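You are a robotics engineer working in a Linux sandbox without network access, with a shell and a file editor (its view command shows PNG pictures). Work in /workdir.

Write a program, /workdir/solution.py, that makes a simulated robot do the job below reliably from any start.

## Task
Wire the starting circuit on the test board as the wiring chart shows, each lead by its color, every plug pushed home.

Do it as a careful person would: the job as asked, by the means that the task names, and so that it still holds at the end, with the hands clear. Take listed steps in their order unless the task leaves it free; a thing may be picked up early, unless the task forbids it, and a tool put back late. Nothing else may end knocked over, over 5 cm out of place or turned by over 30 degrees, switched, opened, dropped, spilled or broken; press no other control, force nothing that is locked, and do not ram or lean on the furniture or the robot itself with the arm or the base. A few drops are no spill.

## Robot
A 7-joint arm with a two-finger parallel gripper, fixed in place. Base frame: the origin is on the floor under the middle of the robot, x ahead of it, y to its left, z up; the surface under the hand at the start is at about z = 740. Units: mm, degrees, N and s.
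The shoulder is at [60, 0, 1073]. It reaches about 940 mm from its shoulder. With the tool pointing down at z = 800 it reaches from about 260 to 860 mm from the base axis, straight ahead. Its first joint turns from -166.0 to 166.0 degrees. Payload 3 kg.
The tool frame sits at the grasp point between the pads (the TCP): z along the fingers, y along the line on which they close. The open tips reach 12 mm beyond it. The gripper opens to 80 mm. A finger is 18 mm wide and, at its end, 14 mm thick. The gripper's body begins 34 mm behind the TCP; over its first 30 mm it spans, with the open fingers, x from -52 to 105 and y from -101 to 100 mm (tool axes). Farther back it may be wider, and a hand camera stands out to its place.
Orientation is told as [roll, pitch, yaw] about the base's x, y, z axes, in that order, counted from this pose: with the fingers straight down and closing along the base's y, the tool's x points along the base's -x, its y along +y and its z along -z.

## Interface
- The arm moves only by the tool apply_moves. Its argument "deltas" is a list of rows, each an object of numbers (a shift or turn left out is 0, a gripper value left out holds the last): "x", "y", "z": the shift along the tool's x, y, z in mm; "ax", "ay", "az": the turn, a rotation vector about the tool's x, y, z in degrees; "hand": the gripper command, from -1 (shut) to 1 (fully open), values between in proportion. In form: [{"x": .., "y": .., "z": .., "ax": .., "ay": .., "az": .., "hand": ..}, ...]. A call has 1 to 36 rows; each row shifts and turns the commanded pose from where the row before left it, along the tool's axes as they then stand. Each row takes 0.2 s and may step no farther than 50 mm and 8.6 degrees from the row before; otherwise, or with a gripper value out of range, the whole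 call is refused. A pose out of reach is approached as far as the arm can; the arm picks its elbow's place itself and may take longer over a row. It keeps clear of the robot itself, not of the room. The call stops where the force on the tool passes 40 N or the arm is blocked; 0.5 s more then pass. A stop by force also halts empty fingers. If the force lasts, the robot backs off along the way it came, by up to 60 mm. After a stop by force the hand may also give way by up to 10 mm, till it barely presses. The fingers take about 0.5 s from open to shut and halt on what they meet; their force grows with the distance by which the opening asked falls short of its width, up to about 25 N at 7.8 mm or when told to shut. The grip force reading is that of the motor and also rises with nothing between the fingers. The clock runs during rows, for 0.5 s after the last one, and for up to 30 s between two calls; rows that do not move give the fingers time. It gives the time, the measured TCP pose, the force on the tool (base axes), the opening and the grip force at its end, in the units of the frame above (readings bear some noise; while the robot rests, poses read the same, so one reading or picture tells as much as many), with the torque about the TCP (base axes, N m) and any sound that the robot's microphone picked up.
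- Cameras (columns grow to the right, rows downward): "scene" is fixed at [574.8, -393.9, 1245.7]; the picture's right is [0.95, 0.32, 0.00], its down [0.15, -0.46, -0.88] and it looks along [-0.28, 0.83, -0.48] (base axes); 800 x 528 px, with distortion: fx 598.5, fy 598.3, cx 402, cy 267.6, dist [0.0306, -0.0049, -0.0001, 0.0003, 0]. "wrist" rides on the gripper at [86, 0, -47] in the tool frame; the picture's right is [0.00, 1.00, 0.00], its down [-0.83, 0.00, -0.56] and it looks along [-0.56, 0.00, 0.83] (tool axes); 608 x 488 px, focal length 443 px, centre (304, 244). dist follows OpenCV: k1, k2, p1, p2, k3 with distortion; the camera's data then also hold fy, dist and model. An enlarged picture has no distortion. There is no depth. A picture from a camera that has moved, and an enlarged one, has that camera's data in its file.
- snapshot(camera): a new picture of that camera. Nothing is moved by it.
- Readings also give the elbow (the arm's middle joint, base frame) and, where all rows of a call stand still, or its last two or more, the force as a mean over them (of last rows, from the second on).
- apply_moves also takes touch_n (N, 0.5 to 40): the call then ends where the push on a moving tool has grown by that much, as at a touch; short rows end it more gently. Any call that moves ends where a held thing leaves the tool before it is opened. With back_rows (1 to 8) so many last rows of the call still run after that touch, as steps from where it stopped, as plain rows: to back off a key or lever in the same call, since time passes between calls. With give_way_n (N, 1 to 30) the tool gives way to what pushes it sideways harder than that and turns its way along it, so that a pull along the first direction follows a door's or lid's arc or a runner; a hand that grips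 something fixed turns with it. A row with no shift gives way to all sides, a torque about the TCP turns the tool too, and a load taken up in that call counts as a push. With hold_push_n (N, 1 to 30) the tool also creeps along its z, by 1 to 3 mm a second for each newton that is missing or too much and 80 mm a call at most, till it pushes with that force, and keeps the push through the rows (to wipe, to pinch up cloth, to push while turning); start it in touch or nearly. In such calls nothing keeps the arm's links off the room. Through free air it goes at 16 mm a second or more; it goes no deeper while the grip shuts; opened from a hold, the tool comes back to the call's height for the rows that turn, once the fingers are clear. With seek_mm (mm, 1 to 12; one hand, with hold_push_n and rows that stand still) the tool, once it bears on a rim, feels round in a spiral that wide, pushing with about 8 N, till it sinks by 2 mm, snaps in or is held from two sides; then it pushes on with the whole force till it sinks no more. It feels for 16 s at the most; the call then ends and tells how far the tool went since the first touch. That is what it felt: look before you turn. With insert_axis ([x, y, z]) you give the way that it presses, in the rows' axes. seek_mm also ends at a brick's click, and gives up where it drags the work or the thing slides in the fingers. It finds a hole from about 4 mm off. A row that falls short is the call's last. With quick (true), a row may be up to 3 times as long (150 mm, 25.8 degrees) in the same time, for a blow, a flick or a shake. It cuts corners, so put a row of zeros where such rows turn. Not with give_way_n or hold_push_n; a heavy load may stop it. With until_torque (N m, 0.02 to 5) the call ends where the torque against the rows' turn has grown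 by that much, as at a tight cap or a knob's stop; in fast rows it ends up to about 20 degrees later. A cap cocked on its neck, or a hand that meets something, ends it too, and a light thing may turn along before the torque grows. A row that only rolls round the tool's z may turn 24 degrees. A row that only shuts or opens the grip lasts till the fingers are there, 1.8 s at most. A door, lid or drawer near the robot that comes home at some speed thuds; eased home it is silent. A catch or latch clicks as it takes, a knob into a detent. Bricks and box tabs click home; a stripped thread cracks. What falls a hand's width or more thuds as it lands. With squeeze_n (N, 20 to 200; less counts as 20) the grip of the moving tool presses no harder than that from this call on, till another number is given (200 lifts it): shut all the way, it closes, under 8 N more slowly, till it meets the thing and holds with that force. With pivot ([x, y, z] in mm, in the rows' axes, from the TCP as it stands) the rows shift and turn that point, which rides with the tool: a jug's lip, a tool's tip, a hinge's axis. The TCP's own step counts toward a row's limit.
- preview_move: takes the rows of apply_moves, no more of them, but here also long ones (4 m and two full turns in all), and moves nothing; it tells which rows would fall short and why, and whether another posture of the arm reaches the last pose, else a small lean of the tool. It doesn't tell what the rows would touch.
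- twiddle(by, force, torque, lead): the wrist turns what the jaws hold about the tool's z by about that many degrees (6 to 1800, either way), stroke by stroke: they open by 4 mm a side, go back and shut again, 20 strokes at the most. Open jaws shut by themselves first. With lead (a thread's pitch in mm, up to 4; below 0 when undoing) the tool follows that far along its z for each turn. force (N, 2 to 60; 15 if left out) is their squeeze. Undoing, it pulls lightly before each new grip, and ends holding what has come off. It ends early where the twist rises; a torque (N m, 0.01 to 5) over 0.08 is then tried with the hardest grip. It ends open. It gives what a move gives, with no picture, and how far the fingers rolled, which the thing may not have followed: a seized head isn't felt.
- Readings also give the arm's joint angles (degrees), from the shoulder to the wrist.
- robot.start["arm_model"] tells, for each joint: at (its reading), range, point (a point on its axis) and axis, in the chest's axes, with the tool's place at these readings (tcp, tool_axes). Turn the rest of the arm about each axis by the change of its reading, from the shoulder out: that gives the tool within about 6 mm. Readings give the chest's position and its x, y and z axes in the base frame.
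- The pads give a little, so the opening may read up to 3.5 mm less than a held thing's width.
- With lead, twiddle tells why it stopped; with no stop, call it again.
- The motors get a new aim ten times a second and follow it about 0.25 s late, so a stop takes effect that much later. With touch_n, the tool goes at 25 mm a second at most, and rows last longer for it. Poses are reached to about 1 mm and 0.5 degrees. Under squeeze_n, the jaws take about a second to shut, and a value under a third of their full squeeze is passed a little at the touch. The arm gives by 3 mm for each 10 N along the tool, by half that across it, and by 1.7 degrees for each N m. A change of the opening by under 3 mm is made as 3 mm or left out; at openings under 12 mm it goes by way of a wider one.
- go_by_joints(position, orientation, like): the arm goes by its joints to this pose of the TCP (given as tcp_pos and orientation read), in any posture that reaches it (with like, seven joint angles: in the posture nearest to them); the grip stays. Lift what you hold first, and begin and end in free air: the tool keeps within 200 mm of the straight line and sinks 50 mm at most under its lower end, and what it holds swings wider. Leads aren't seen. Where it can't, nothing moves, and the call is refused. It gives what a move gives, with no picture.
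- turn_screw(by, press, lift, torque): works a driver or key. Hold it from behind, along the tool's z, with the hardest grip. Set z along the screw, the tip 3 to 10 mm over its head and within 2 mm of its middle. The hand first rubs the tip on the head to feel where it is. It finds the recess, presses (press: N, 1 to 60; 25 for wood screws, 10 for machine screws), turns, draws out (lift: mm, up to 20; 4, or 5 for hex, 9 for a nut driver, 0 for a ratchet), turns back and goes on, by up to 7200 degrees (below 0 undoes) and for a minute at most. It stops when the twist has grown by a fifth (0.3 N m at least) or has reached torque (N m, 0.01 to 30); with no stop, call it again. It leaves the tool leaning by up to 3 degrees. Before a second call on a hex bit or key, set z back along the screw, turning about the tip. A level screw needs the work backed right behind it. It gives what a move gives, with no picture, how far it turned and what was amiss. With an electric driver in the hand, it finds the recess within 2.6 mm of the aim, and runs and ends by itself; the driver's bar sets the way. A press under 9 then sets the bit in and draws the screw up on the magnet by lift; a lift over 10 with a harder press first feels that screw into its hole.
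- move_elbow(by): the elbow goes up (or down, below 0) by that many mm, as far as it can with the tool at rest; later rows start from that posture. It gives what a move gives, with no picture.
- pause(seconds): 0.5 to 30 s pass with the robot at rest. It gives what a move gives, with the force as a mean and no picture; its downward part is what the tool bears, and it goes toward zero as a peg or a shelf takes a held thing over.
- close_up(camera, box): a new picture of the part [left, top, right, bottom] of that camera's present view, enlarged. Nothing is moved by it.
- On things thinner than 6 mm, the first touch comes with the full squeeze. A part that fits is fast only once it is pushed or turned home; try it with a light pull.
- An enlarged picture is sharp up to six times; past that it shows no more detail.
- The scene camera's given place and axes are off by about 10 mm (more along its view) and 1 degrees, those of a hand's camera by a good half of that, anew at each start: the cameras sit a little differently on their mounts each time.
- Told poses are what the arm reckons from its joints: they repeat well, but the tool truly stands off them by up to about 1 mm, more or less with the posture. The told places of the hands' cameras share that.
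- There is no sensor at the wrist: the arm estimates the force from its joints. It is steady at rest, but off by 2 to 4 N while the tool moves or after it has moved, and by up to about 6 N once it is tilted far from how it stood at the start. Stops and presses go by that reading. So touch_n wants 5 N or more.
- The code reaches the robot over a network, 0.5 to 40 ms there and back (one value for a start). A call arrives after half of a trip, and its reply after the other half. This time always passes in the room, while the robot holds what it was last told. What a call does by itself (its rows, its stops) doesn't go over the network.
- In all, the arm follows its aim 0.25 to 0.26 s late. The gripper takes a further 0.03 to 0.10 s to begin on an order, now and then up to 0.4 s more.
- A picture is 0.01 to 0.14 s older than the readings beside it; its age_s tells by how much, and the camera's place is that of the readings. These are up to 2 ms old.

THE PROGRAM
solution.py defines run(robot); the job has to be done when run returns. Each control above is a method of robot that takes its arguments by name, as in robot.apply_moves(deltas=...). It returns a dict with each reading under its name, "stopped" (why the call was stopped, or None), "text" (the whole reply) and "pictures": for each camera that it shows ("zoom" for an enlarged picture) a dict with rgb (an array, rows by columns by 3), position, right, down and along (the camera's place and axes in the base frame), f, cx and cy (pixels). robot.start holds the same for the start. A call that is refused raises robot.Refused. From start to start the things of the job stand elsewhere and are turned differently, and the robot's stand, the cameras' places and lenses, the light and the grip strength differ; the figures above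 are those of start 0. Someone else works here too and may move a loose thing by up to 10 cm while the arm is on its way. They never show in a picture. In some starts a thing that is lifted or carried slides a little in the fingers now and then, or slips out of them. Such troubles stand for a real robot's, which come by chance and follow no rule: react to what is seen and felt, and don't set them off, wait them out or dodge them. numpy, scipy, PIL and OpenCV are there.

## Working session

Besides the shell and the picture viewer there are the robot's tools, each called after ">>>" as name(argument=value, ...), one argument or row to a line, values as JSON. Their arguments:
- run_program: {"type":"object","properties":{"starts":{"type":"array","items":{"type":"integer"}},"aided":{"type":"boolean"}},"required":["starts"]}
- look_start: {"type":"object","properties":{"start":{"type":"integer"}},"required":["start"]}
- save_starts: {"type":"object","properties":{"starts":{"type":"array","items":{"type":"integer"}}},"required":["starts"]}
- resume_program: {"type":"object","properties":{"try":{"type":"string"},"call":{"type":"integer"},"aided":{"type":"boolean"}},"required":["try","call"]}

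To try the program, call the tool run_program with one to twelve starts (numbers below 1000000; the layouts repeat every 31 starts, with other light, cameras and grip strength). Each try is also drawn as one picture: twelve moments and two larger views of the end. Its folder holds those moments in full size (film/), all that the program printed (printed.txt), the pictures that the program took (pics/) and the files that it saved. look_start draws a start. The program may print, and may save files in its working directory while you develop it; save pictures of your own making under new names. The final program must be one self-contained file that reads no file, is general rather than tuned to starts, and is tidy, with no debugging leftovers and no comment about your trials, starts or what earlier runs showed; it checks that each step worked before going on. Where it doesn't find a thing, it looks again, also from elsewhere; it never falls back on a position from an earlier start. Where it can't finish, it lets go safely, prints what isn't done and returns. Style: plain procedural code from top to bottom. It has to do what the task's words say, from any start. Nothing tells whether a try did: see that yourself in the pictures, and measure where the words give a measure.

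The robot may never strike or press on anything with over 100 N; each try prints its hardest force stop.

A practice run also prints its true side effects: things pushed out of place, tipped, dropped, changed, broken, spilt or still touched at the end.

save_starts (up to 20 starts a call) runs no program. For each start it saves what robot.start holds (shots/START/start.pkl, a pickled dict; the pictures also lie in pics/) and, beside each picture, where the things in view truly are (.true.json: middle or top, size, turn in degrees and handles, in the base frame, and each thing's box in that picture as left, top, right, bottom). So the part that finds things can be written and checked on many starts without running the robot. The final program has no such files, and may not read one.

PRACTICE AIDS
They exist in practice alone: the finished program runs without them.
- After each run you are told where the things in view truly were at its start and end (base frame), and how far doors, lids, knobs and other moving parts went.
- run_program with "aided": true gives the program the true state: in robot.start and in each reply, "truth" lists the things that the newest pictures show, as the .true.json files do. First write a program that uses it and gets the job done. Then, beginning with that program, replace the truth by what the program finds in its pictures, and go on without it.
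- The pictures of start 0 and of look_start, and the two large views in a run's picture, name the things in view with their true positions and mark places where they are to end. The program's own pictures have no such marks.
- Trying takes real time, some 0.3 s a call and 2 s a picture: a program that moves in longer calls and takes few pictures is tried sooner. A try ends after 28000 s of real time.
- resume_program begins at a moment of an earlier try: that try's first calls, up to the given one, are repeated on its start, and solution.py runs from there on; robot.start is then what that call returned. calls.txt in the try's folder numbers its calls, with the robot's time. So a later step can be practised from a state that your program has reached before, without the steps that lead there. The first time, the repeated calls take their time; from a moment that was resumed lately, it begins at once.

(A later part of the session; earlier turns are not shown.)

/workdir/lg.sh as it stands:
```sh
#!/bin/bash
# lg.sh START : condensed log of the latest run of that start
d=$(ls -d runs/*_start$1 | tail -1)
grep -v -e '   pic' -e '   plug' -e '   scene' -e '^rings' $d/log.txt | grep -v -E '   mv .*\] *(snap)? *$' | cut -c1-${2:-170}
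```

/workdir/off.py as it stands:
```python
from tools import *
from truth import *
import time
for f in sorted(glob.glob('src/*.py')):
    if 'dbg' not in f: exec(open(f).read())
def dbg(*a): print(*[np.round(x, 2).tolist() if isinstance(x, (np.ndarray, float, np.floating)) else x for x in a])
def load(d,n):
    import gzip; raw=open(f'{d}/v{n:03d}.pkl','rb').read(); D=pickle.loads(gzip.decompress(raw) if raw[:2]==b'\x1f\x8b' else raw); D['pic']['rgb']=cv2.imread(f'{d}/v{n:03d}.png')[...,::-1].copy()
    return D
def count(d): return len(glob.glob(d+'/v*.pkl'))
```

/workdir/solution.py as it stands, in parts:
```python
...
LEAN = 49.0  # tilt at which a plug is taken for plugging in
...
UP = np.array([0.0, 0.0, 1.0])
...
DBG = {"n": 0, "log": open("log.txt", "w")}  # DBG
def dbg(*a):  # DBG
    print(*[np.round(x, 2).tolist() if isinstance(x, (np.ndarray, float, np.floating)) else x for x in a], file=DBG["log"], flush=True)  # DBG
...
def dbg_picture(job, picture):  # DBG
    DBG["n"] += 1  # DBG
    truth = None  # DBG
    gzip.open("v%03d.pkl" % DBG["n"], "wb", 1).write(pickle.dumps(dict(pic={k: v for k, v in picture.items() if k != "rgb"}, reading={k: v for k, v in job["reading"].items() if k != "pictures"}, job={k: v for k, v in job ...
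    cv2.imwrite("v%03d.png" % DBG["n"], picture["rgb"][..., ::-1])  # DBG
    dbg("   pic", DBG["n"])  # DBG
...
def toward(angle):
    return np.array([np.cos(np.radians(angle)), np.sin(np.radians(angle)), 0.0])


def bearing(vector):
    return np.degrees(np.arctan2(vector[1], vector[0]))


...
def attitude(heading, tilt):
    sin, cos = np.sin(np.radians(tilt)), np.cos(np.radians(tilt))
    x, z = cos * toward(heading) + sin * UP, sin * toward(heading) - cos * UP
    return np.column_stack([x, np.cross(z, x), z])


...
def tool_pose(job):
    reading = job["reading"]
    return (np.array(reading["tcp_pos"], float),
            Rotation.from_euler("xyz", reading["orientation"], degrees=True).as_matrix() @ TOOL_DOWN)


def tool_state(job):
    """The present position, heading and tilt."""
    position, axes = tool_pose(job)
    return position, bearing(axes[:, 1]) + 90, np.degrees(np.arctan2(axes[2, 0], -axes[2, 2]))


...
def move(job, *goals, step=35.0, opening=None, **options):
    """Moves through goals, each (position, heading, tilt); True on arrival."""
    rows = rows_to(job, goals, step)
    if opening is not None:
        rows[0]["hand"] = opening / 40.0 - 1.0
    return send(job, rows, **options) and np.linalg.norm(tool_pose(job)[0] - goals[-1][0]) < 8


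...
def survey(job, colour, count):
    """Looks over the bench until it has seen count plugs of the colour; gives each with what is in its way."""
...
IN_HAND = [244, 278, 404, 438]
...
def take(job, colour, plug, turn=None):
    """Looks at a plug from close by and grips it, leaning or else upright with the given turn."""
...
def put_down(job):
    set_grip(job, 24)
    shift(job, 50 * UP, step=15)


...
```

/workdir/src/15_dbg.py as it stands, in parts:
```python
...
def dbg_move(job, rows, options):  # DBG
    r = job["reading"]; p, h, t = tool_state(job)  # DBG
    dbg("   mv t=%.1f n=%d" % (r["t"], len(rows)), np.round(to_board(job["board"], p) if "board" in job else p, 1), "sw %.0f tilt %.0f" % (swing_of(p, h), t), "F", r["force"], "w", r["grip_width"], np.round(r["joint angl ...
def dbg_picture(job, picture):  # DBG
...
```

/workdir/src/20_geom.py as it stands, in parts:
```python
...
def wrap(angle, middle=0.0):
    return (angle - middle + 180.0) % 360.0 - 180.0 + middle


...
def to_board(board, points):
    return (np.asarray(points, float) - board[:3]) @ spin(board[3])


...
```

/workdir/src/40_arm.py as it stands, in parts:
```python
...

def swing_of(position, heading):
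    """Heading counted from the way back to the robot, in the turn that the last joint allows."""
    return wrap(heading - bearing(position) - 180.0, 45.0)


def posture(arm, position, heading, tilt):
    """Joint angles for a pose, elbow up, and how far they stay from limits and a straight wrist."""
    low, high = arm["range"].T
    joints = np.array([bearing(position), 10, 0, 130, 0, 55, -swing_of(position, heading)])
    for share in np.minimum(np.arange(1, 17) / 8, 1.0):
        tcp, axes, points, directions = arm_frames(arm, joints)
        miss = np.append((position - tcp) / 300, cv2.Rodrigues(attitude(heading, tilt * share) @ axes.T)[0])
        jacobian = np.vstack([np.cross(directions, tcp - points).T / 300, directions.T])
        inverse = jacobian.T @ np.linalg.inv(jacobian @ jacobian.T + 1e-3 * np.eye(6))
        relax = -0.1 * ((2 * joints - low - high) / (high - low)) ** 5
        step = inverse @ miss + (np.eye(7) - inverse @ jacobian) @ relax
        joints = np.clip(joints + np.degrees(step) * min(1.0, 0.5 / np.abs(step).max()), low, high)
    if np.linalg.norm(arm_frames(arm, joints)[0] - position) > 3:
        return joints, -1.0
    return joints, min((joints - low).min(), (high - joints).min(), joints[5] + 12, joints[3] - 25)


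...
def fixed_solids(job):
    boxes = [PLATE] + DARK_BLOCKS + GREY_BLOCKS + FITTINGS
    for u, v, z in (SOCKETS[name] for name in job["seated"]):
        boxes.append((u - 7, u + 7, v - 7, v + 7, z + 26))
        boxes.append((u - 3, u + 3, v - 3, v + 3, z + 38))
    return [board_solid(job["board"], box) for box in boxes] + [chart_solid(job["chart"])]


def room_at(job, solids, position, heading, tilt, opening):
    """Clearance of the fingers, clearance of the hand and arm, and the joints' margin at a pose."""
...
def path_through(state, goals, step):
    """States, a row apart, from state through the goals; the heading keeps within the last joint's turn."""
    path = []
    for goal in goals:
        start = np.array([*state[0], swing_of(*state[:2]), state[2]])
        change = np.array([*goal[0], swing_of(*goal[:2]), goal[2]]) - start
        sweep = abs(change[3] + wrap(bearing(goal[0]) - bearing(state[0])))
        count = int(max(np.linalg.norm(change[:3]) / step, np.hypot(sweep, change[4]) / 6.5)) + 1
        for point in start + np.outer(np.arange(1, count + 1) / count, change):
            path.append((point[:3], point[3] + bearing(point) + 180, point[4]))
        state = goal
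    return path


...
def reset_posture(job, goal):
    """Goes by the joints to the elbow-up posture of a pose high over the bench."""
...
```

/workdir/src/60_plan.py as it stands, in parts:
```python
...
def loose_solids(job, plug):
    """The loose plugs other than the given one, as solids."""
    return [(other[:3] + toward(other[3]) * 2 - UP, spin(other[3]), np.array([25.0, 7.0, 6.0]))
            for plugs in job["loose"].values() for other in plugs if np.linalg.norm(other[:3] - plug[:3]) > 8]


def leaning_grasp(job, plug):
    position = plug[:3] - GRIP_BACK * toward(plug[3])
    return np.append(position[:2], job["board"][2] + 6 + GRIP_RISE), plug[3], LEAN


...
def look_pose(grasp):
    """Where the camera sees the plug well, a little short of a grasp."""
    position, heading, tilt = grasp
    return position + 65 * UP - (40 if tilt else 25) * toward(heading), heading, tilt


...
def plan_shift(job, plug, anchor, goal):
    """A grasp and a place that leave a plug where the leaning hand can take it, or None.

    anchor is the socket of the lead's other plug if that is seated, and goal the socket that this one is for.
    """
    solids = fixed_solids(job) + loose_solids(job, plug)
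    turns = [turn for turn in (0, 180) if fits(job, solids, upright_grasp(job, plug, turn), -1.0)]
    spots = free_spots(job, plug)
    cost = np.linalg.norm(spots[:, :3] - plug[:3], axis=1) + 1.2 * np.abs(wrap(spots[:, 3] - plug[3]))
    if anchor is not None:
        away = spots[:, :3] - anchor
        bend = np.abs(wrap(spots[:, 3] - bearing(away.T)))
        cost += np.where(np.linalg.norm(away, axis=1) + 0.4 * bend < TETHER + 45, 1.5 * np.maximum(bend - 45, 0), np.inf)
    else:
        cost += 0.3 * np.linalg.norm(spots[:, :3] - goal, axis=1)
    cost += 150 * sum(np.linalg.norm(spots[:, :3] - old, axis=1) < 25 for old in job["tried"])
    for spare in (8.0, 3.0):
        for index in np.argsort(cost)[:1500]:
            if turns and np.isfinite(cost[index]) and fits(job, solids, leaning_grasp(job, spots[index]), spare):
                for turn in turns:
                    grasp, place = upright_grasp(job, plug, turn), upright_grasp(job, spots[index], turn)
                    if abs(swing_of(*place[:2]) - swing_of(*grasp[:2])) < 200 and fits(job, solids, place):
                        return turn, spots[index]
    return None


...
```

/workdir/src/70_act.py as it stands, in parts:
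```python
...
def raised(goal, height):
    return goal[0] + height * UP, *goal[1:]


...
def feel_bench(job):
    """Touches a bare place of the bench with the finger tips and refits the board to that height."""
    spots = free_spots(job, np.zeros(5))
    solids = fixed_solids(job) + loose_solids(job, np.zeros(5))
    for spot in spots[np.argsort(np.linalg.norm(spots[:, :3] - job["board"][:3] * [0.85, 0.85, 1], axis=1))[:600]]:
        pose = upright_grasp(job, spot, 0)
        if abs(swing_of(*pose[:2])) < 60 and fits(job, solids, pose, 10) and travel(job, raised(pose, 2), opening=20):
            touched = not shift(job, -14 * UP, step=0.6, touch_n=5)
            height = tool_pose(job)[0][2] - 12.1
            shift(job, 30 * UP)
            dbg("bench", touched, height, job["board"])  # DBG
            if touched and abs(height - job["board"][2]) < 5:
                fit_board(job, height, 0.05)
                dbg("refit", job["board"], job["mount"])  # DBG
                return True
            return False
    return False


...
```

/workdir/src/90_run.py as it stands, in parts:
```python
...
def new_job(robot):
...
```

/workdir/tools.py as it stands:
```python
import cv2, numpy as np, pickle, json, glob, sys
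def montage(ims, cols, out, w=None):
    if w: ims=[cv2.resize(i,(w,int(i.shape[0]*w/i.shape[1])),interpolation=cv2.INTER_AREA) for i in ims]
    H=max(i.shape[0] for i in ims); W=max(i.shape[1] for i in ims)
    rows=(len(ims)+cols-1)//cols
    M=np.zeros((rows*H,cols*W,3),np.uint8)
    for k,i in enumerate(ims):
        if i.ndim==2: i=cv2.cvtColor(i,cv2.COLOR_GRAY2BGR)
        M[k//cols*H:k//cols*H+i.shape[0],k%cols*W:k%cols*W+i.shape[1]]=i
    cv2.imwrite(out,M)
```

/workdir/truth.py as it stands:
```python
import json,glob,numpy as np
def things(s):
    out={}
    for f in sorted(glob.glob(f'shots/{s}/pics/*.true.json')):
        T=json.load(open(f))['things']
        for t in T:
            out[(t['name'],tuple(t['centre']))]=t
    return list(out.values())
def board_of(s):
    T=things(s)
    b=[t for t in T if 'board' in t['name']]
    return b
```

View /workdir/tmp/m1.png

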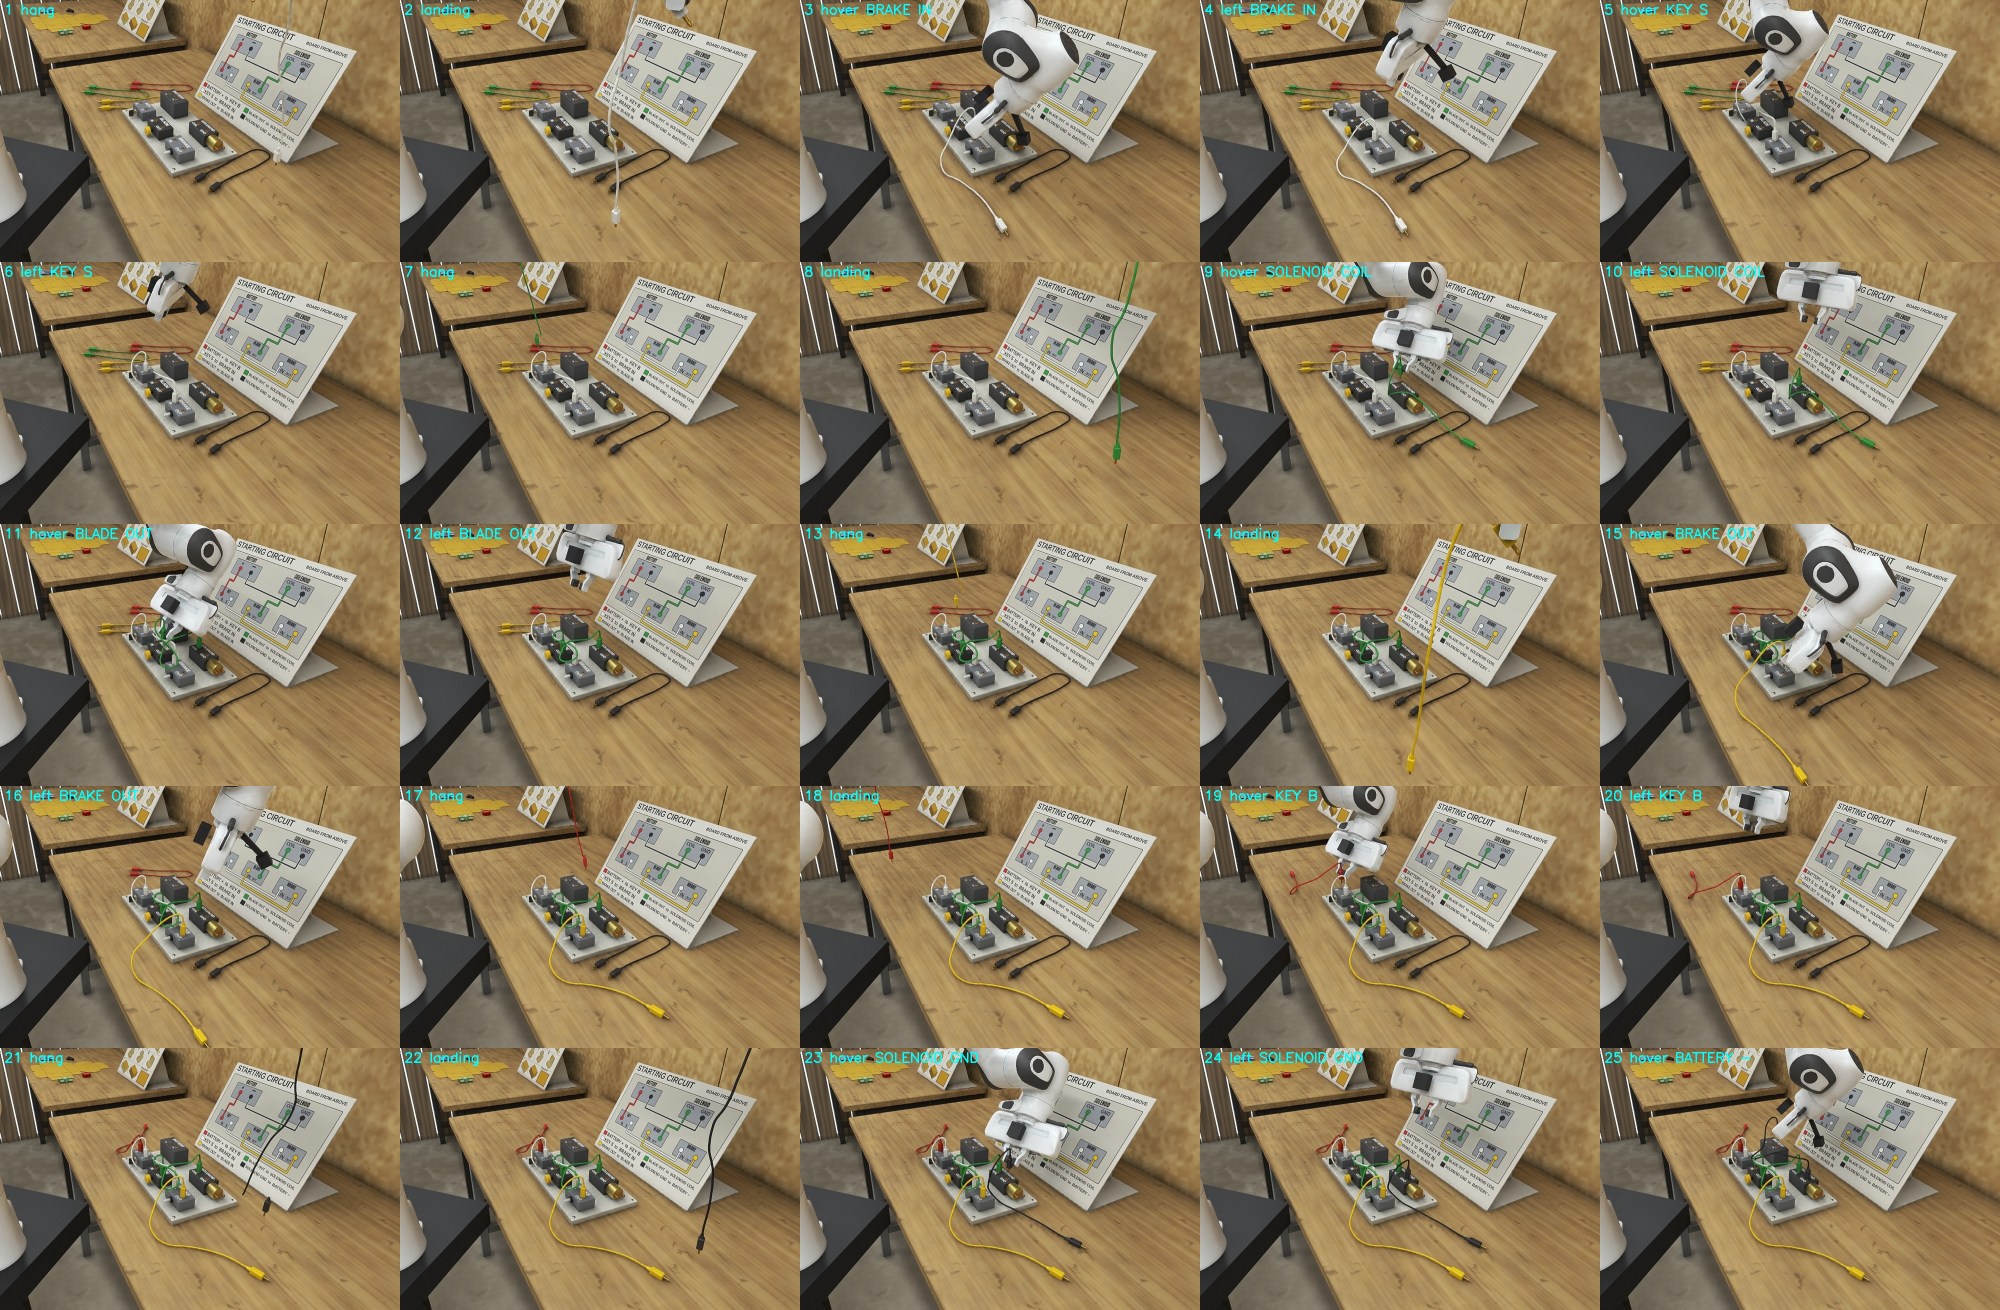

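```bash
cd /workdir && cat > t_fit.py <<'EOF'
from off import *
d=sys.argv[1]; col=sys.argv[2]
last=None
for n in range(12,count(d)+1):
    D=load(d,n); job=D['job']
    if len(job['loose'][col])==1 and (last is None or np.linalg.norm(last-job['loose'][col][0])>1):
        p=last=job['loose'][col][0]; sol=fixed_solids(job)+loose_solids(job,p); g=leaning_grasp(job,p)
        print(n,to_board(job['board'],p[:3]).round(),round(wrap(p[3]-job['board'][3])),'sw',round(swing_of(*g[:2])),np.round(room_at(job,sol,*g,27),1),np.round(room_at(job,sol,*look_pose(g),27),1),posture(job['arm'],*g)[0].round())
EOF
python3 t_fit.py runs/015_start0 yellow | head -14; python3 t_fit.py runs/015_start0 red | head -12
python3 - <<'EOF'
from off import *
ims=[]
for d in ('runs/015_start0','runs/015_start2'):
  for n in range(1,count(d)+1):
    D=load(d,n)
    if D['pic']['f']>600: ims.append(D['pic']['rgb'][:,120:420,::-1]); print(round(D['job']['grasp'][0][2],1),end=' ')
  print(D['job']['board'],D['job']['mount'])
montage(ims,9,'tmp/m1.png',w=200)
EOF
./lg.sh 2 100 | grep -e probe -e hold -e pushed -e plan -e mv | cut -c1-90
```

```text
27 [-219. -129.    7.] -107 sw -51 [22.6 -2.4 56.4] [47.9 21.1 60.3] [ 58.  40.  16. 118.  26.  63.  26.]
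28 [ 373. -132.    7.] -20 sw 111 [99.  41.8 25.3] [100.4  66.7  30.4] [ 79.  51. -55. 143. -40.  13. -42.]
29 [ 377. -141.    7.] 1 sw 133 [97.1 43.5 -6.1] [104.3  82.1  22. ] [ 86.  66. -53. 154.   5. -18. -86.]
30 [ 375. -135.    7.] -15 sw 116 [99.  42.2 16.3] [100.8  72.3  28. ] [ 84.  58. -58. 146. -31.   4. -50.]
31 [ 372. -131.    7.] -1 sw 130 [88.7 43.  -2.2] [97.2 81.3 23.5] [ 88.  66. -55. 152.  -2. -14. -79.]
32 [ 375. -105.    7.] -15 sw 114 [90.4 30.9 22. ] [94.9 61.  32.4] [ 80.  55. -56. 141. -37.  10. -46.]
33 [ 373. -102.    7.] 4 sw 133 [77.  40.9 -4.5] [88.3 72.8 26.6] [ 87.  67. -55. 149.  -1. -16. -83.]
38 [405. -75.   7.] -15 sw 114 [112.2  47.6  24.5] [109.6  68.   38.6] [ 73.  55. -54. 134. -38.  12. -49.]
39 [401. -71.   7.] 10 sw 139 [99.3 41.6 -8.6] [100.7  68.9  21.3] [ 80.  68. -54. 144.   2. -21. -93.]
40 [405. -45.   7.] -15 sw 113 [103.5  43.8  29.5] [103.4  68.2  43.3] [ 70.  53. -50. 129. -39.  18. -49.]
41 [403. -41.   7.] 13 sw 141 [104.7  42.7  -9.2] [104.2  65.7  -7.2] [ 78.  68. -53. 140.   2. -21. -97.]
42 [375. -15.   7.] 0 sw 124 [79.7 25.2 13.9] [88.7 59.6 40. ] [ 82.  63. -57. 133. -27.   2. -62.]
43 [373. -13.   7.] 22 sw 146 [ 78.7  24.1 -14.3] [ 88.2  59.5 -12.1] [  79.   67.  -50.  140.    7.  -26. -106.]
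47 [-360.   26.    7.] -118 sw -64 [138.   27.   32.7] [143.6  19.5  35.7] [64. 66. 18. 68. 24. 77. 47.]
48 [-373. -132.    7.] -160 sw -117 [167.6  61.9  16.3] [151.5  85.6  37.1] [ 34.  61.  56. 128.  36.   4.  57.]
49 [-385. -128.    7.] 176 sw 219 [175.   8.  -1.] [157.9  60.1 -18.2] [  59.   55.   23.  127.  -45.  -33. -198.]
50 [-390. -105.    7.] -165 sw -121 [179.1  67.8  13.7] [161.3  91.2  29.6] [ 36.  64.  56. 123.  35.   2.  61.]
51 [-387. -101.    7.] 174 sw 218 [176.    7.5 -19.8] [158.8  46.2 -16. ] [  57.   56.   24.  124.  -46.  -32. -196.]
52 [-390.  -75.    7.] -165 sw -119 [174.1  62.7  19. ] [157.8  86.4  33.1] [ 38.  62.  52. 119.  37.   7.  60.]
53 [-388.  -71.    7.] 169 sw 215 [173.7   6.  -20.1] [157.3  39.8 -17.3] [  58.   57.   23.  121.  -42.  -32. -195.]
54 [-390.  -45.    7.] -165 sw -117 [173.6  61.3  24.3] [157.7  84.   36.4] [ 41.  60.  49. 114.  39.  12.  60.]
55 [-387.  -42.    7.] 165 sw 213 [170.2  -2.  -19.3] [154.9  29.6 -17.2] [  58.   57.   23.  119.  -39.  -31. -194.]
56 [-390.  -15.    7.] -165 sw -115 [173.6  67.   29.3] [157.7  88.5  39.7] [ 43.  60.  45. 108.  39.  17.  60.]
57 [-386.  -15.    7.] 158 sw 208 [ 1.663e+02 -1.000e-01 -2.100e+01] [152.9  32.4 -20.1] [  62.   57.   20.  117.  -31.  -33. -193.]
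58 [-390.   15.    7.] -180 sw -129 [182.7  64.6  13.8] [164.4  88.   21.9] [ 40.  66.  52. 108.  40.   2.  65.]
755.2 755.0 755.9 755.4 755.0 754.9 755.6 755.3 [333.78019555 389.68230962 739.87664145 -45.02578941] [-4.43573607 -1.63836083 -1.8781469   0.19681452 -0.29083746  0.51104972]
755.7 755.2 755.5 755.9 755.4 756.5 755.3 756.7 [369.11199056 354.17014791 740.17935605 -45.12739806] [ 3.18001231 -6.9486085  -0.33678707 -0.30607628 -0.11311922  0.40455378]
plan BRAKE IN 35.0 -20.0
hold 0.72 [20.69, -0.08, -9.5]
probe BRAKE IN -0.5 0 2.3 [-4.3, -2.0, 18.1]
probe BRAKE IN -3 0 7.3 [1.4, -1.3, 4.6]
pushed BRAKE IN -0.67   snap [1.1, -2.5, 12.6]
plan KEY S 45.0 12.28
hold 0.63 [17.88, 0.69, -9.5]
probe KEY S -0.5 0 3.5 [-2.2, -4.1, 15.9]
probe KEY S -3 0 6.9 [2.0, 0.1, 3.8]
pushed KEY S -0.26   snap [3.9, 0.4, 14.3]
plan BLADE OUT 100.0 0.0
hold 0.76 [19.07, 0.01, -9.5]
probe BLADE OUT -0.5 0 2.4 [-0.6, -5.3, 20.1]
probe BLADE OUT -3 0 2.1 [-3.3, -4.7, 21.2]
probe BLADE OUT 2 0 2.2 [-1.5, -4.4, 24.1]
probe BLADE OUT -5.5 0 5.4 [1.0, -0.6, 8.8]
pushed BLADE OUT -0.14   snap [3.2, 2.6, 12.0]
plan SOLENOID COIL 30.0 15.56
hold 0.77 [20.1, -0.26, -9.5]
probe SOLENOID COIL -0.5 0 7.3 [-0.6, -1.8, 3.1]
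pushed SOLENOID COIL -0.18   snap [-1.7, -3.8, 14.8]
plan BRAKE OUT 50.0 -20.0
hold 0.69 [21.91, 0.06, -9.5]
probe BRAKE OUT -0.5 0 3.7 [-1.7, -2.7, 16.4]
probe BRAKE OUT -3 0 3.4 [-2.5, -2.5, 13.9]
probe BRAKE OUT 2 0 3.3 [-2.7, -4.3, 15.5]
probe BRAKE OUT -5.5 0 7.3 [-2.6, -1.9, 5.5]
pushed BRAKE OUT 0.61      [3.9, -5.8, 26.9]
probe BRAKE OUT 4.5 0 5.7 [-0.1, -3.6, 7.8]
pushed BRAKE OUT -1.49      [-0.7, -0.6, 23.5]
probe BRAKE OUT -1.7 2 8.1 [-1.1, -0.6, 0.3]
pushed BRAKE OUT -1.29      [-6.2, -6.1, 26.2]
probe BRAKE OUT -1.7 -2 8.5 [0.0, 0.5, -1.4]
pushed BRAKE OUT -1.19      [-4.0, -6.7, 25.9]
probe BRAKE OUT 0.8 2 8.7 [-0.1, -0.2, 0.7]
pushed BRAKE OUT -1.29      [-3.8, -4.7, 26.5]
probe BRAKE OUT 0.8 -2 8.5 [0.4, -1.2, -0.1]
pushed BRAKE OUT -1.39      [-4.0, -5.6, 27.1]
probe BRAKE OUT -8 0 8.8 [-0.2, 0.6, -1.6]
pushed BRAKE OUT -1.49      [-5.2, -6.2, 27.5]
plan KEY B 110.0 -160.0
hold 0.7 [20.14, -0.27, -9.5]
probe KEY B -0.5 0 3.5 [-1.4, -3.0, 18.0]
probe KEY B -3 0 3.2 [-1.5, -4.9, 16.3]
probe KEY B 2 0 3.1 [-1.8, -4.6, 17.0]
probe KEY B -5.5 0 6.2 [-1.2, -2.2, 6.7]
pushed KEY B -1.52    snap [2.9, 4.9, 17.0]
plan SOLENOID GND 35.0 -5.0
hold 0.77 [19.73, 0.19, -9.5]
probe SOLENOID GND -0.5 0 6.4 [-1.7, -1.3, 4.5]
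pushed SOLENOID GND -0.11   snap [-3.1, -2.1, 11.3]
plan BATTERY - 40.0 15.71
hold 0.71 [19.95, -0.19, -9.5]
probe BATTERY - -0.5 0 6.9 [-3.0, -0.9, 4.0]
pushed BATTERY - -0.03   snap [-1.4, -3.5, 13.2]
```

View /workdir/tmp/m1.png

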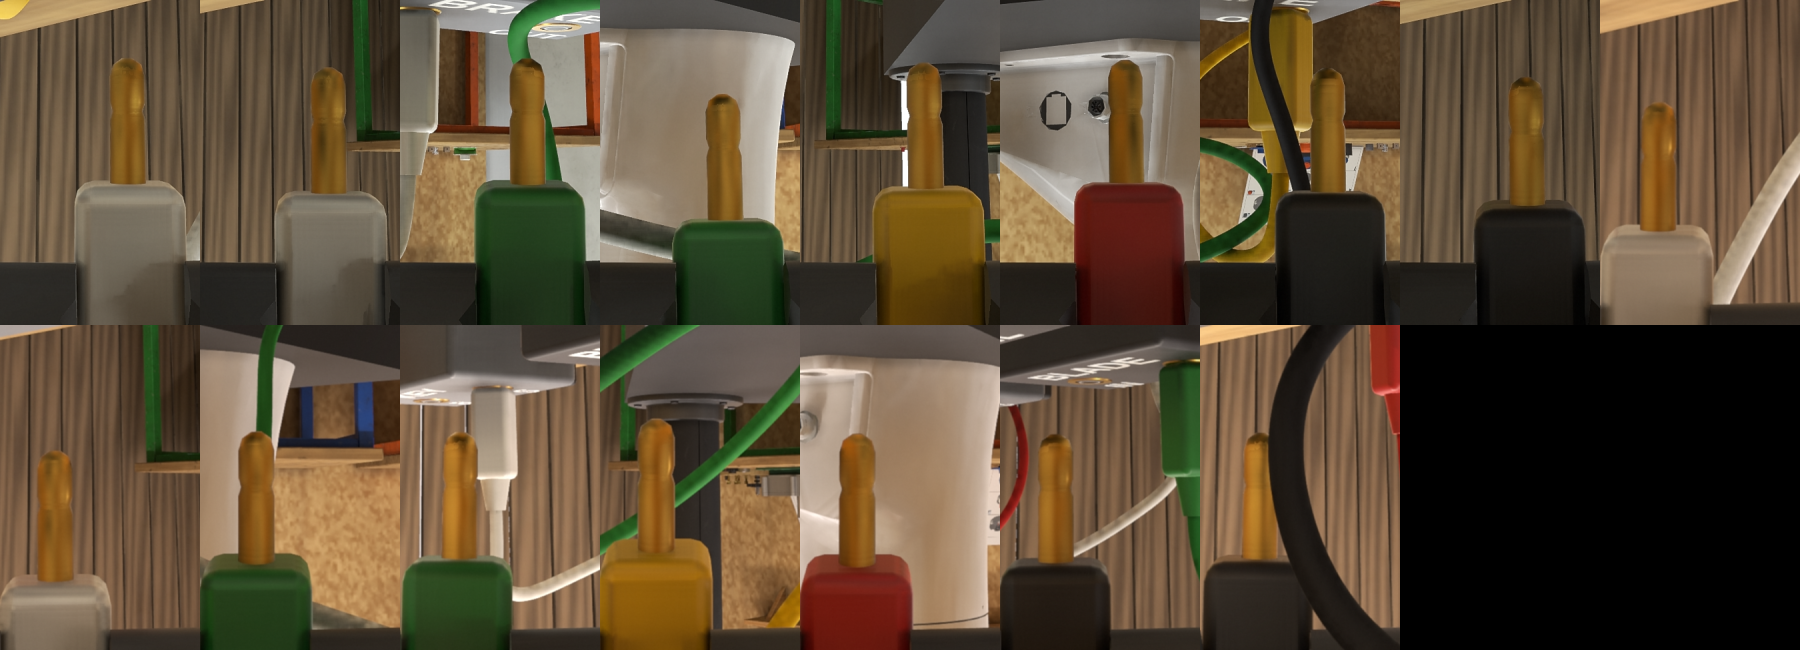

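```bash
cd /workdir
cat src/[1-7]*.py > solution.py; sed -n '/^def new_job/,/return job/p' src/90_run.py >> solution.py; cat >> solution.py <<'EOF'

def tell(job, label, colour):
    job["reading"] = job["robot"].pause(seconds=0.5)
    rep = job["robot"].close_up(camera="wrist", box=IN_HAND)
    dbg_picture(job, rep["pictures"]["zoom"])
    T = [t for t in rep["truth"] if t["name"] == colour + " bullet plug"] if isinstance(rep["truth"], list) else [t for t in rep["truth"]["things"] if t["name"] == colour + " bullet plug"]
    p, axes = tool_pose(job)
    t = min(T, key=lambda t: np.linalg.norm(t["centre"] - p))
    dbg("TELL", DBG["n"], label, "t", job["reading"]["t"], "tooltilt", tool_state(job)[2], "plugtilt", t["tilt"], attitude(0, LEAN) @ axes.T @ (t["centre"] - p), job["reading"]["grip_force"])

def run(robot):
    job = new_job(robot)
    job["board"] = np.array([333.8, 389.7, 739.9, -45.0]); job["mount"] = np.array([-4.44, -1.64, -1.88, .2, -.29, .51]); job["chart"] = np.array([548.8, 559.3, 740, -43])
    for colour, hang in (("white", 49), ("red", 0)):
        seen = survey(job, colour, 2)
        plug = seen[0][0]
        take(job, colour, plug)
        tell(job, "bench", colour)
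        p, h, t = tool_state(job)
        move(job, (p + 50 * UP, h, t)); tell(job, "50", colour)
        top = p * [0.85, 0.85, 1] + 430 * UP
        move(job, (top, h, hang)); tell(job, "top", colour)
        for k in range(3):
            robot.pause(seconds=10); tell(job, "wait", colour)
        move(job, (top, h, 0)); tell(job, "tilt0", colour)
        robot.pause(seconds=10); tell(job, "wait", colour)
        move(job, (top, bearing(top) + 180 + 120, 0)); tell(job, "turned", colour)
        move(job, (top, bearing(top) + 180 + 120, -41)); tell(job, "tilt-41", colour)
        robot.pause(seconds=10); tell(job, "wait", colour)
        move(job, (top - 300 * UP, bearing(top) + 180 + 120, -41)); tell(job, "low", colour)
        robot.pause(seconds=10); tell(job, "wait", colour)
        move(job, (top - 300 * UP, h, 0), (p + 20 * UP, h, 30))
        put_down(job)
EOF
```

```text
(no output)
```

>>> run_program(
  starts=[0],
  aided=true,
)

```text
start 0: the program ran to its end; ended at 234 s after 117 calls; force stops 0; side effects: none; picture: runs/016_start0/film.png
truly, at the start (base frame, mm): red jumper lead middle [216.0, 677.0, 743.0]; red bullet plug middle [90.0, 661.0, 746.0], turned -73.0 degrees; red bullet plug middle [103.0, 619.0, 746.0], turned -73.0 degrees; white jumper lead middle [599.0, 184.0, 743.0]; white bullet plug middle [499.0, 105.0, 746.0], turned -42.0 degrees; white bullet plug middle [532.0, 76.0, 746.0], turned -42.0 degrees; yellow jumper lead middle [178.0, 534.0, 743.0]; yellow bullet plug middle [61.0, 489.0, 746.0], turned -63.0 degrees; yellow bullet plug middle [81.0, 450.0, 746.0], turned -63.0 degrees; green jumper lead middle [90.0, 575.0, 743.0]; green bullet plug middle [-38.0, 577.0, 746.0], turned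 -81.0 degrees; green bullet plug middle [-31.0, 534.0, 746.0], turned -81.0 degrees; black jumper lead middle [534.0, 309.0, 743.0]; black bullet plug middle [447.0, 214.0, 746.0], turned -28.0 degrees; black bullet plug middle [486.0, 193.0, 746.0], turned -28.0 degrees; wiring chart middle [547.0, 558.0, 873.0], turned -43.0 degrees
truly, at the end (base frame, mm): red jumper lead middle [133.0, 601.0, 749.0]; red bullet plug middle [26.0, 510.0, 746.0], turned -48.0 degrees; red bullet plug middle [61.0, 619.0, 746.0], turned 169.0 degrees; white jumper lead middle [535.0, 193.0, 746.0]; white bullet plug middle [410.0, 116.0, 746.0], turned -42.0 degrees; white bullet plug middle [538.0, 86.0, 746.0], turned -52.0 degrees; yellow jumper lead middle [178.0, 534.0, 743.0]; yellow bullet plug middle [61.0, 489.0, 746.0], turned -63.0 degrees; yellow bullet plug middle [81.0, 450.0, 746.0], turned -63.0 degrees; green jumper lead middle [89.0, 578.0, 743.0]; green bullet plug middle [-37.0, 577.0, 746.0], turned -80.0 degrees; green bullet plug middle [-31.0, 534.0, 746.0], turned -81.0 degrees; black jumper lead middle [534.0, 309.0, 743.0]; black bullet plug middle [447.0, 214.0, 746.0], turned -28.0 degrees; black bullet plug middle [486.0, 193.0, 746.0], turned -28.0 degrees; wiring chart middle [547.0, 558.0, 873.0], turned -43.0 degrees
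```

```bash
cd /workdir; ./lg.sh 0
```

```text
   in the way 0
TELL 3 bench t 14.3 tooltilt 48.9 plugtilt 91 [14.39, 0.46, -9.08] 24.8
TELL 4 50 t 16.3 tooltilt 49.0 plugtilt 91 [14.03, 0.73, -8.7] 24.9
TELL 5 top t 20.2 tooltilt 49.0 plugtilt 91 [14.16, 0.44, -8.9] 24.7
TELL 6 wait t 31.8 tooltilt 49.0 plugtilt 91 [14.16, 0.44, -8.9] 25.6
TELL 7 wait t 43.4 tooltilt 49.0 plugtilt 91 [14.16, 0.44, -8.9] 24.8
TELL 8 wait t 54.9 tooltilt 49.0 plugtilt 91 [14.16, 0.44, -8.9] 25.3
TELL 9 tilt0 t 58.1 tooltilt -0.1 plugtilt 42 [14.1, -0.06, -8.47] 25.3
TELL 10 wait t 69.6 tooltilt -0.1 plugtilt 42 [14.1, -0.06, -8.47] 25.1
TELL 11 turned t 73.8 tooltilt -0.2 plugtilt 42 [14.03, -0.42, -8.85] 25.2
TELL 12 tilt-41 t 76.8 tooltilt -40.8 plugtilt 2 [14.17, -0.43, -8.75] 24.6
TELL 13 wait t 88.3 tooltilt -40.8 plugtilt 2 [14.07, -0.51, -8.81] 25.1
TELL 14 low t 91.9 tooltilt -41.1 plugtilt 2 [13.92, -0.06, -8.86] 24.3
TELL 15 wait t 103.4 tooltilt -41.1 plugtilt 2 [13.92, -0.06, -8.86] 24.9
   in the way 124
TELL 19 bench t 133.2 tooltilt 49.0 plugtilt 90 [15.06, -0.03, -10.8] 25.0
TELL 20 50 t 135.1 tooltilt 49.0 plugtilt 90 [14.4, -0.05, -10.1] 25.5
TELL 21 top t 139.1 tooltilt 0.1 plugtilt 41 [14.59, 0.36, -10.35] 24.6
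TELL 22 wait t 150.7 tooltilt 0.1 plugtilt 41 [14.52, 0.37, -10.29] 25.4
TELL 23 wait t 162.2 tooltilt 0.1 plugtilt 41 [14.52, 0.37, -10.29] 24.9
TELL 24 wait t 173.8 tooltilt 0.1 plugtilt 41 [14.52, 0.37, -10.29] 24.6
TELL 25 tilt0 t 175.6 tooltilt 0.1 plugtilt 41 [14.52, 0.37, -10.29] 24.8
TELL 26 wait t 187.1 tooltilt 0.1 plugtilt 41 [14.52, 0.37, -10.29] 24.8
TELL 27 turned t 194.5 tooltilt 0.4 plugtilt 42 [14.95, -0.12, -9.51] 24.5
TELL 28 tilt-41 t 197.5 tooltilt -40.9 plugtilt 1 [14.98, 0.41, -10.49] 24.9
TELL 29 wait t 209.0 tooltilt -40.9 plugtilt 1 [14.98, 0.41, -10.49] 24.9
TELL 30 low t 212.4 tooltilt -41.2 plugtilt 1 [14.43, 0.45, -10.19] 25.3
TELL 31 wait t 223.9 tooltilt -41.2 plugtilt 1 [14.43, 0.45, -10.19] 24.6
```

```bash
cd /workdir && python3 - <<'EOF'
def sub(f,a,b,n=1):
    s=open(f).read(); assert a in s,(f,a); open(f,'w').write(s.replace(a,b)) 
f='src/40_arm.py'
sub(f,'''def swing_of(position, heading):
    """Heading counted from the way back to the robot, in the turn that the last joint allows."""
    return wrap(heading - bearing(position) - 180.0, 45.0)
''','''def swing_of(position, heading, tilt):
    """Heading counted from the way back to the robot, in the turn that the last joint allows."""
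    return wrap(heading - bearing(position) - 180.0, 45.0 - 0.7 * max(tilt, 0.0))
''')
sub(f,'-swing_of(position, heading)])','-swing_of(position, heading, tilt)])')
sub(f,'swing_of(*state[:2])','swing_of(*state)')
sub(f,'swing_of(*goal[:2])','swing_of(*goal)')
sub(f,'joints[5] + 12, ','')
sub('src/15_dbg.py','swing_of(p, h)','swing_of(p, h, t)')
sub('src/60_plan.py','swing_of(*place[:2]) - swing_of(*grasp[:2])','swing_of(*place) - swing_of(*grasp)')
sub('src/70_act.py','swing_of(*pose[:2])','swing_of(*pose)')
EOF
cat src/[1-7]*.py > solution.py; sed -n '/^def new_job/,/return job/p' src/90_run.py >> solution.py; cat >> solution.py <<'EOF'

def run(robot):
    job = new_job(robot)
    b = -25
    for r in (440, 520, 640):
        for psi in (-160, -145, -130, 130, 145, 160, 180):
            top = r * toward(b) + 960 * UP
            home = (top + 60 * UP, b + 180, 30)
            if not move(job, home) or abs(job["reading"]["joint angles"][4]) > 40:
                reset_posture(job, home)
                dbg("RESET")
            goal = (r * toward(b) + 756 * UP, b + 180 + psi, 49)
            ok1 = move(job, (top, *goal[1:]))
            ok2 = move(job, goal)
            j = np.round(job["reading"]["joint angles"]).astype(int).tolist(); t = job["reading"]["t"]; el = job["reading"]["elbow"]
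            mine, m = posture(job["arm"], *goal)
            ok3 = move(job, raised(goal, 40), (top + 40 * UP, b + 180 + np.clip(psi, -95, 200), 15), (top + 100 * UP, b + 180 + 120, 0), (top - 100 * UP, b + 180 + 120, -41))
            dbg("K", r, psi, int(ok1), int(ok2), int(ok3), j, "mine", mine.round().astype(int).tolist(), round(m), "after", np.round(job["reading"]["joint angles"]).astype(int).tolist(), round(job["reading"]["t"] - t), round(el[2]))
EOF
```

```text
(no output)
```

>>> run_program(
  starts=[0],
)

```text
start 0: the program crashed; ended at 15 s after 6 calls; force stops 0; side effects: none; picture: runs/017_start0/film.png
truly, at the start (base frame, mm): red jumper lead middle [216.0, 677.0, 743.0]; red bullet plug middle [90.0, 661.0, 746.0], turned -73.0 degrees; red bullet plug middle [103.0, 619.0, 746.0], turned -73.0 degrees; white jumper lead middle [599.0, 184.0, 743.0]; white bullet plug middle [499.0, 105.0, 746.0], turned -42.0 degrees; white bullet plug middle [532.0, 76.0, 746.0], turned -42.0 degrees; yellow jumper lead middle [178.0, 534.0, 743.0]; yellow bullet plug middle [61.0, 489.0, 746.0], turned -63.0 degrees; yellow bullet plug middle [81.0, 450.0, 746.0], turned -63.0 degrees; green jumper lead middle [90.0, 575.0, 743.0]; green bullet plug middle [-38.0, 577.0, 746.0], turned -81.0 degrees; green bullet plug middle [-31.0, 534.0, 746.0], turned -81.0 degrees; black jumper lead middle [534.0, 309.0, 743.0]; black bullet plug middle [447.0, 214.0, 746.0], turned -28.0 degrees; black bullet plug middle [486.0, 193.0, 746.0], turned -28.0 degrees; wiring chart middle [547.0, 558.0, 873.0], turned -43.0 degrees
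truly, at the end (base frame, mm): red jumper lead middle [216.0, 677.0, 743.0]; red bullet plug middle [90.0, 661.0, 746.0], turned -73.0 degrees; red bullet plug middle [103.0, 619.0, 746.0], turned -73.0 degrees; white jumper lead middle [599.0, 184.0, 743.0]; white bullet plug middle [499.0, 105.0, 746.0], turned -42.0 degrees; white bullet plug middle [532.0, 76.0, 746.0], turned -42.0 degrees; yellow jumper lead middle [178.0, 534.0, 743.0]; yellow bullet plug middle [61.0, 489.0, 746.0], turned -63.0 degrees; yellow bullet plug middle [81.0, 450.0, 746.0], turned -63.0 degrees; green jumper lead middle [90.0, 575.0, 743.0]; green bullet plug middle [-38.0, 577.0, 746.0], turned -81.0 degrees; green bullet plug middle [-31.0, 534.0, 746.0], turned -81.0 degrees; black jumper lead middle [534.0, 309.0, 743.0]; black bullet plug middle [447.0, 214.0, 746.0], turned -28.0 degrees; black bullet plug middle [486.0, 193.0, 746.0], turned -28.0 degrees
Traceback (most recent call last):
  File "solution.py", line 1120, in run
    if not move(job, home) or abs(job["reading"]["joint angles"][4]) > 40:
           ~~~~^^^^^^^^^^^
  File "solution.py", line 370, in move
    return send(job, rows, **options) and np.linalg.norm(tool_pose(job)[0] - goals[-1][0]) < 8
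           ~~~~^^^^^^^^^^^^^^^^^^^^^^
  File "solution.py", line 352, in send
    job["reading"] = job["robot"].apply_moves(deltas=rows[first:first + 36], **options)
                     ~~~~~~~~~~~~~~~~~~~~~~~~^^^^^^^^^^^^^^^^^^^^^^^^^^^^^^^^^^^^^^^^^^
Refused: row 1 steps farther than a row can; nothing moved
```

```bash
cd /workdir; ./lg.sh 0 200
```

```text
K 440 -160 1 0 0 [42, -56, -71, 174, 51, -33, 87] mine [-112, 76, 50, 165, -1, -33, 90] -1 after [46, -34, -71, 174, 38, -33, 18] 5 1273
```

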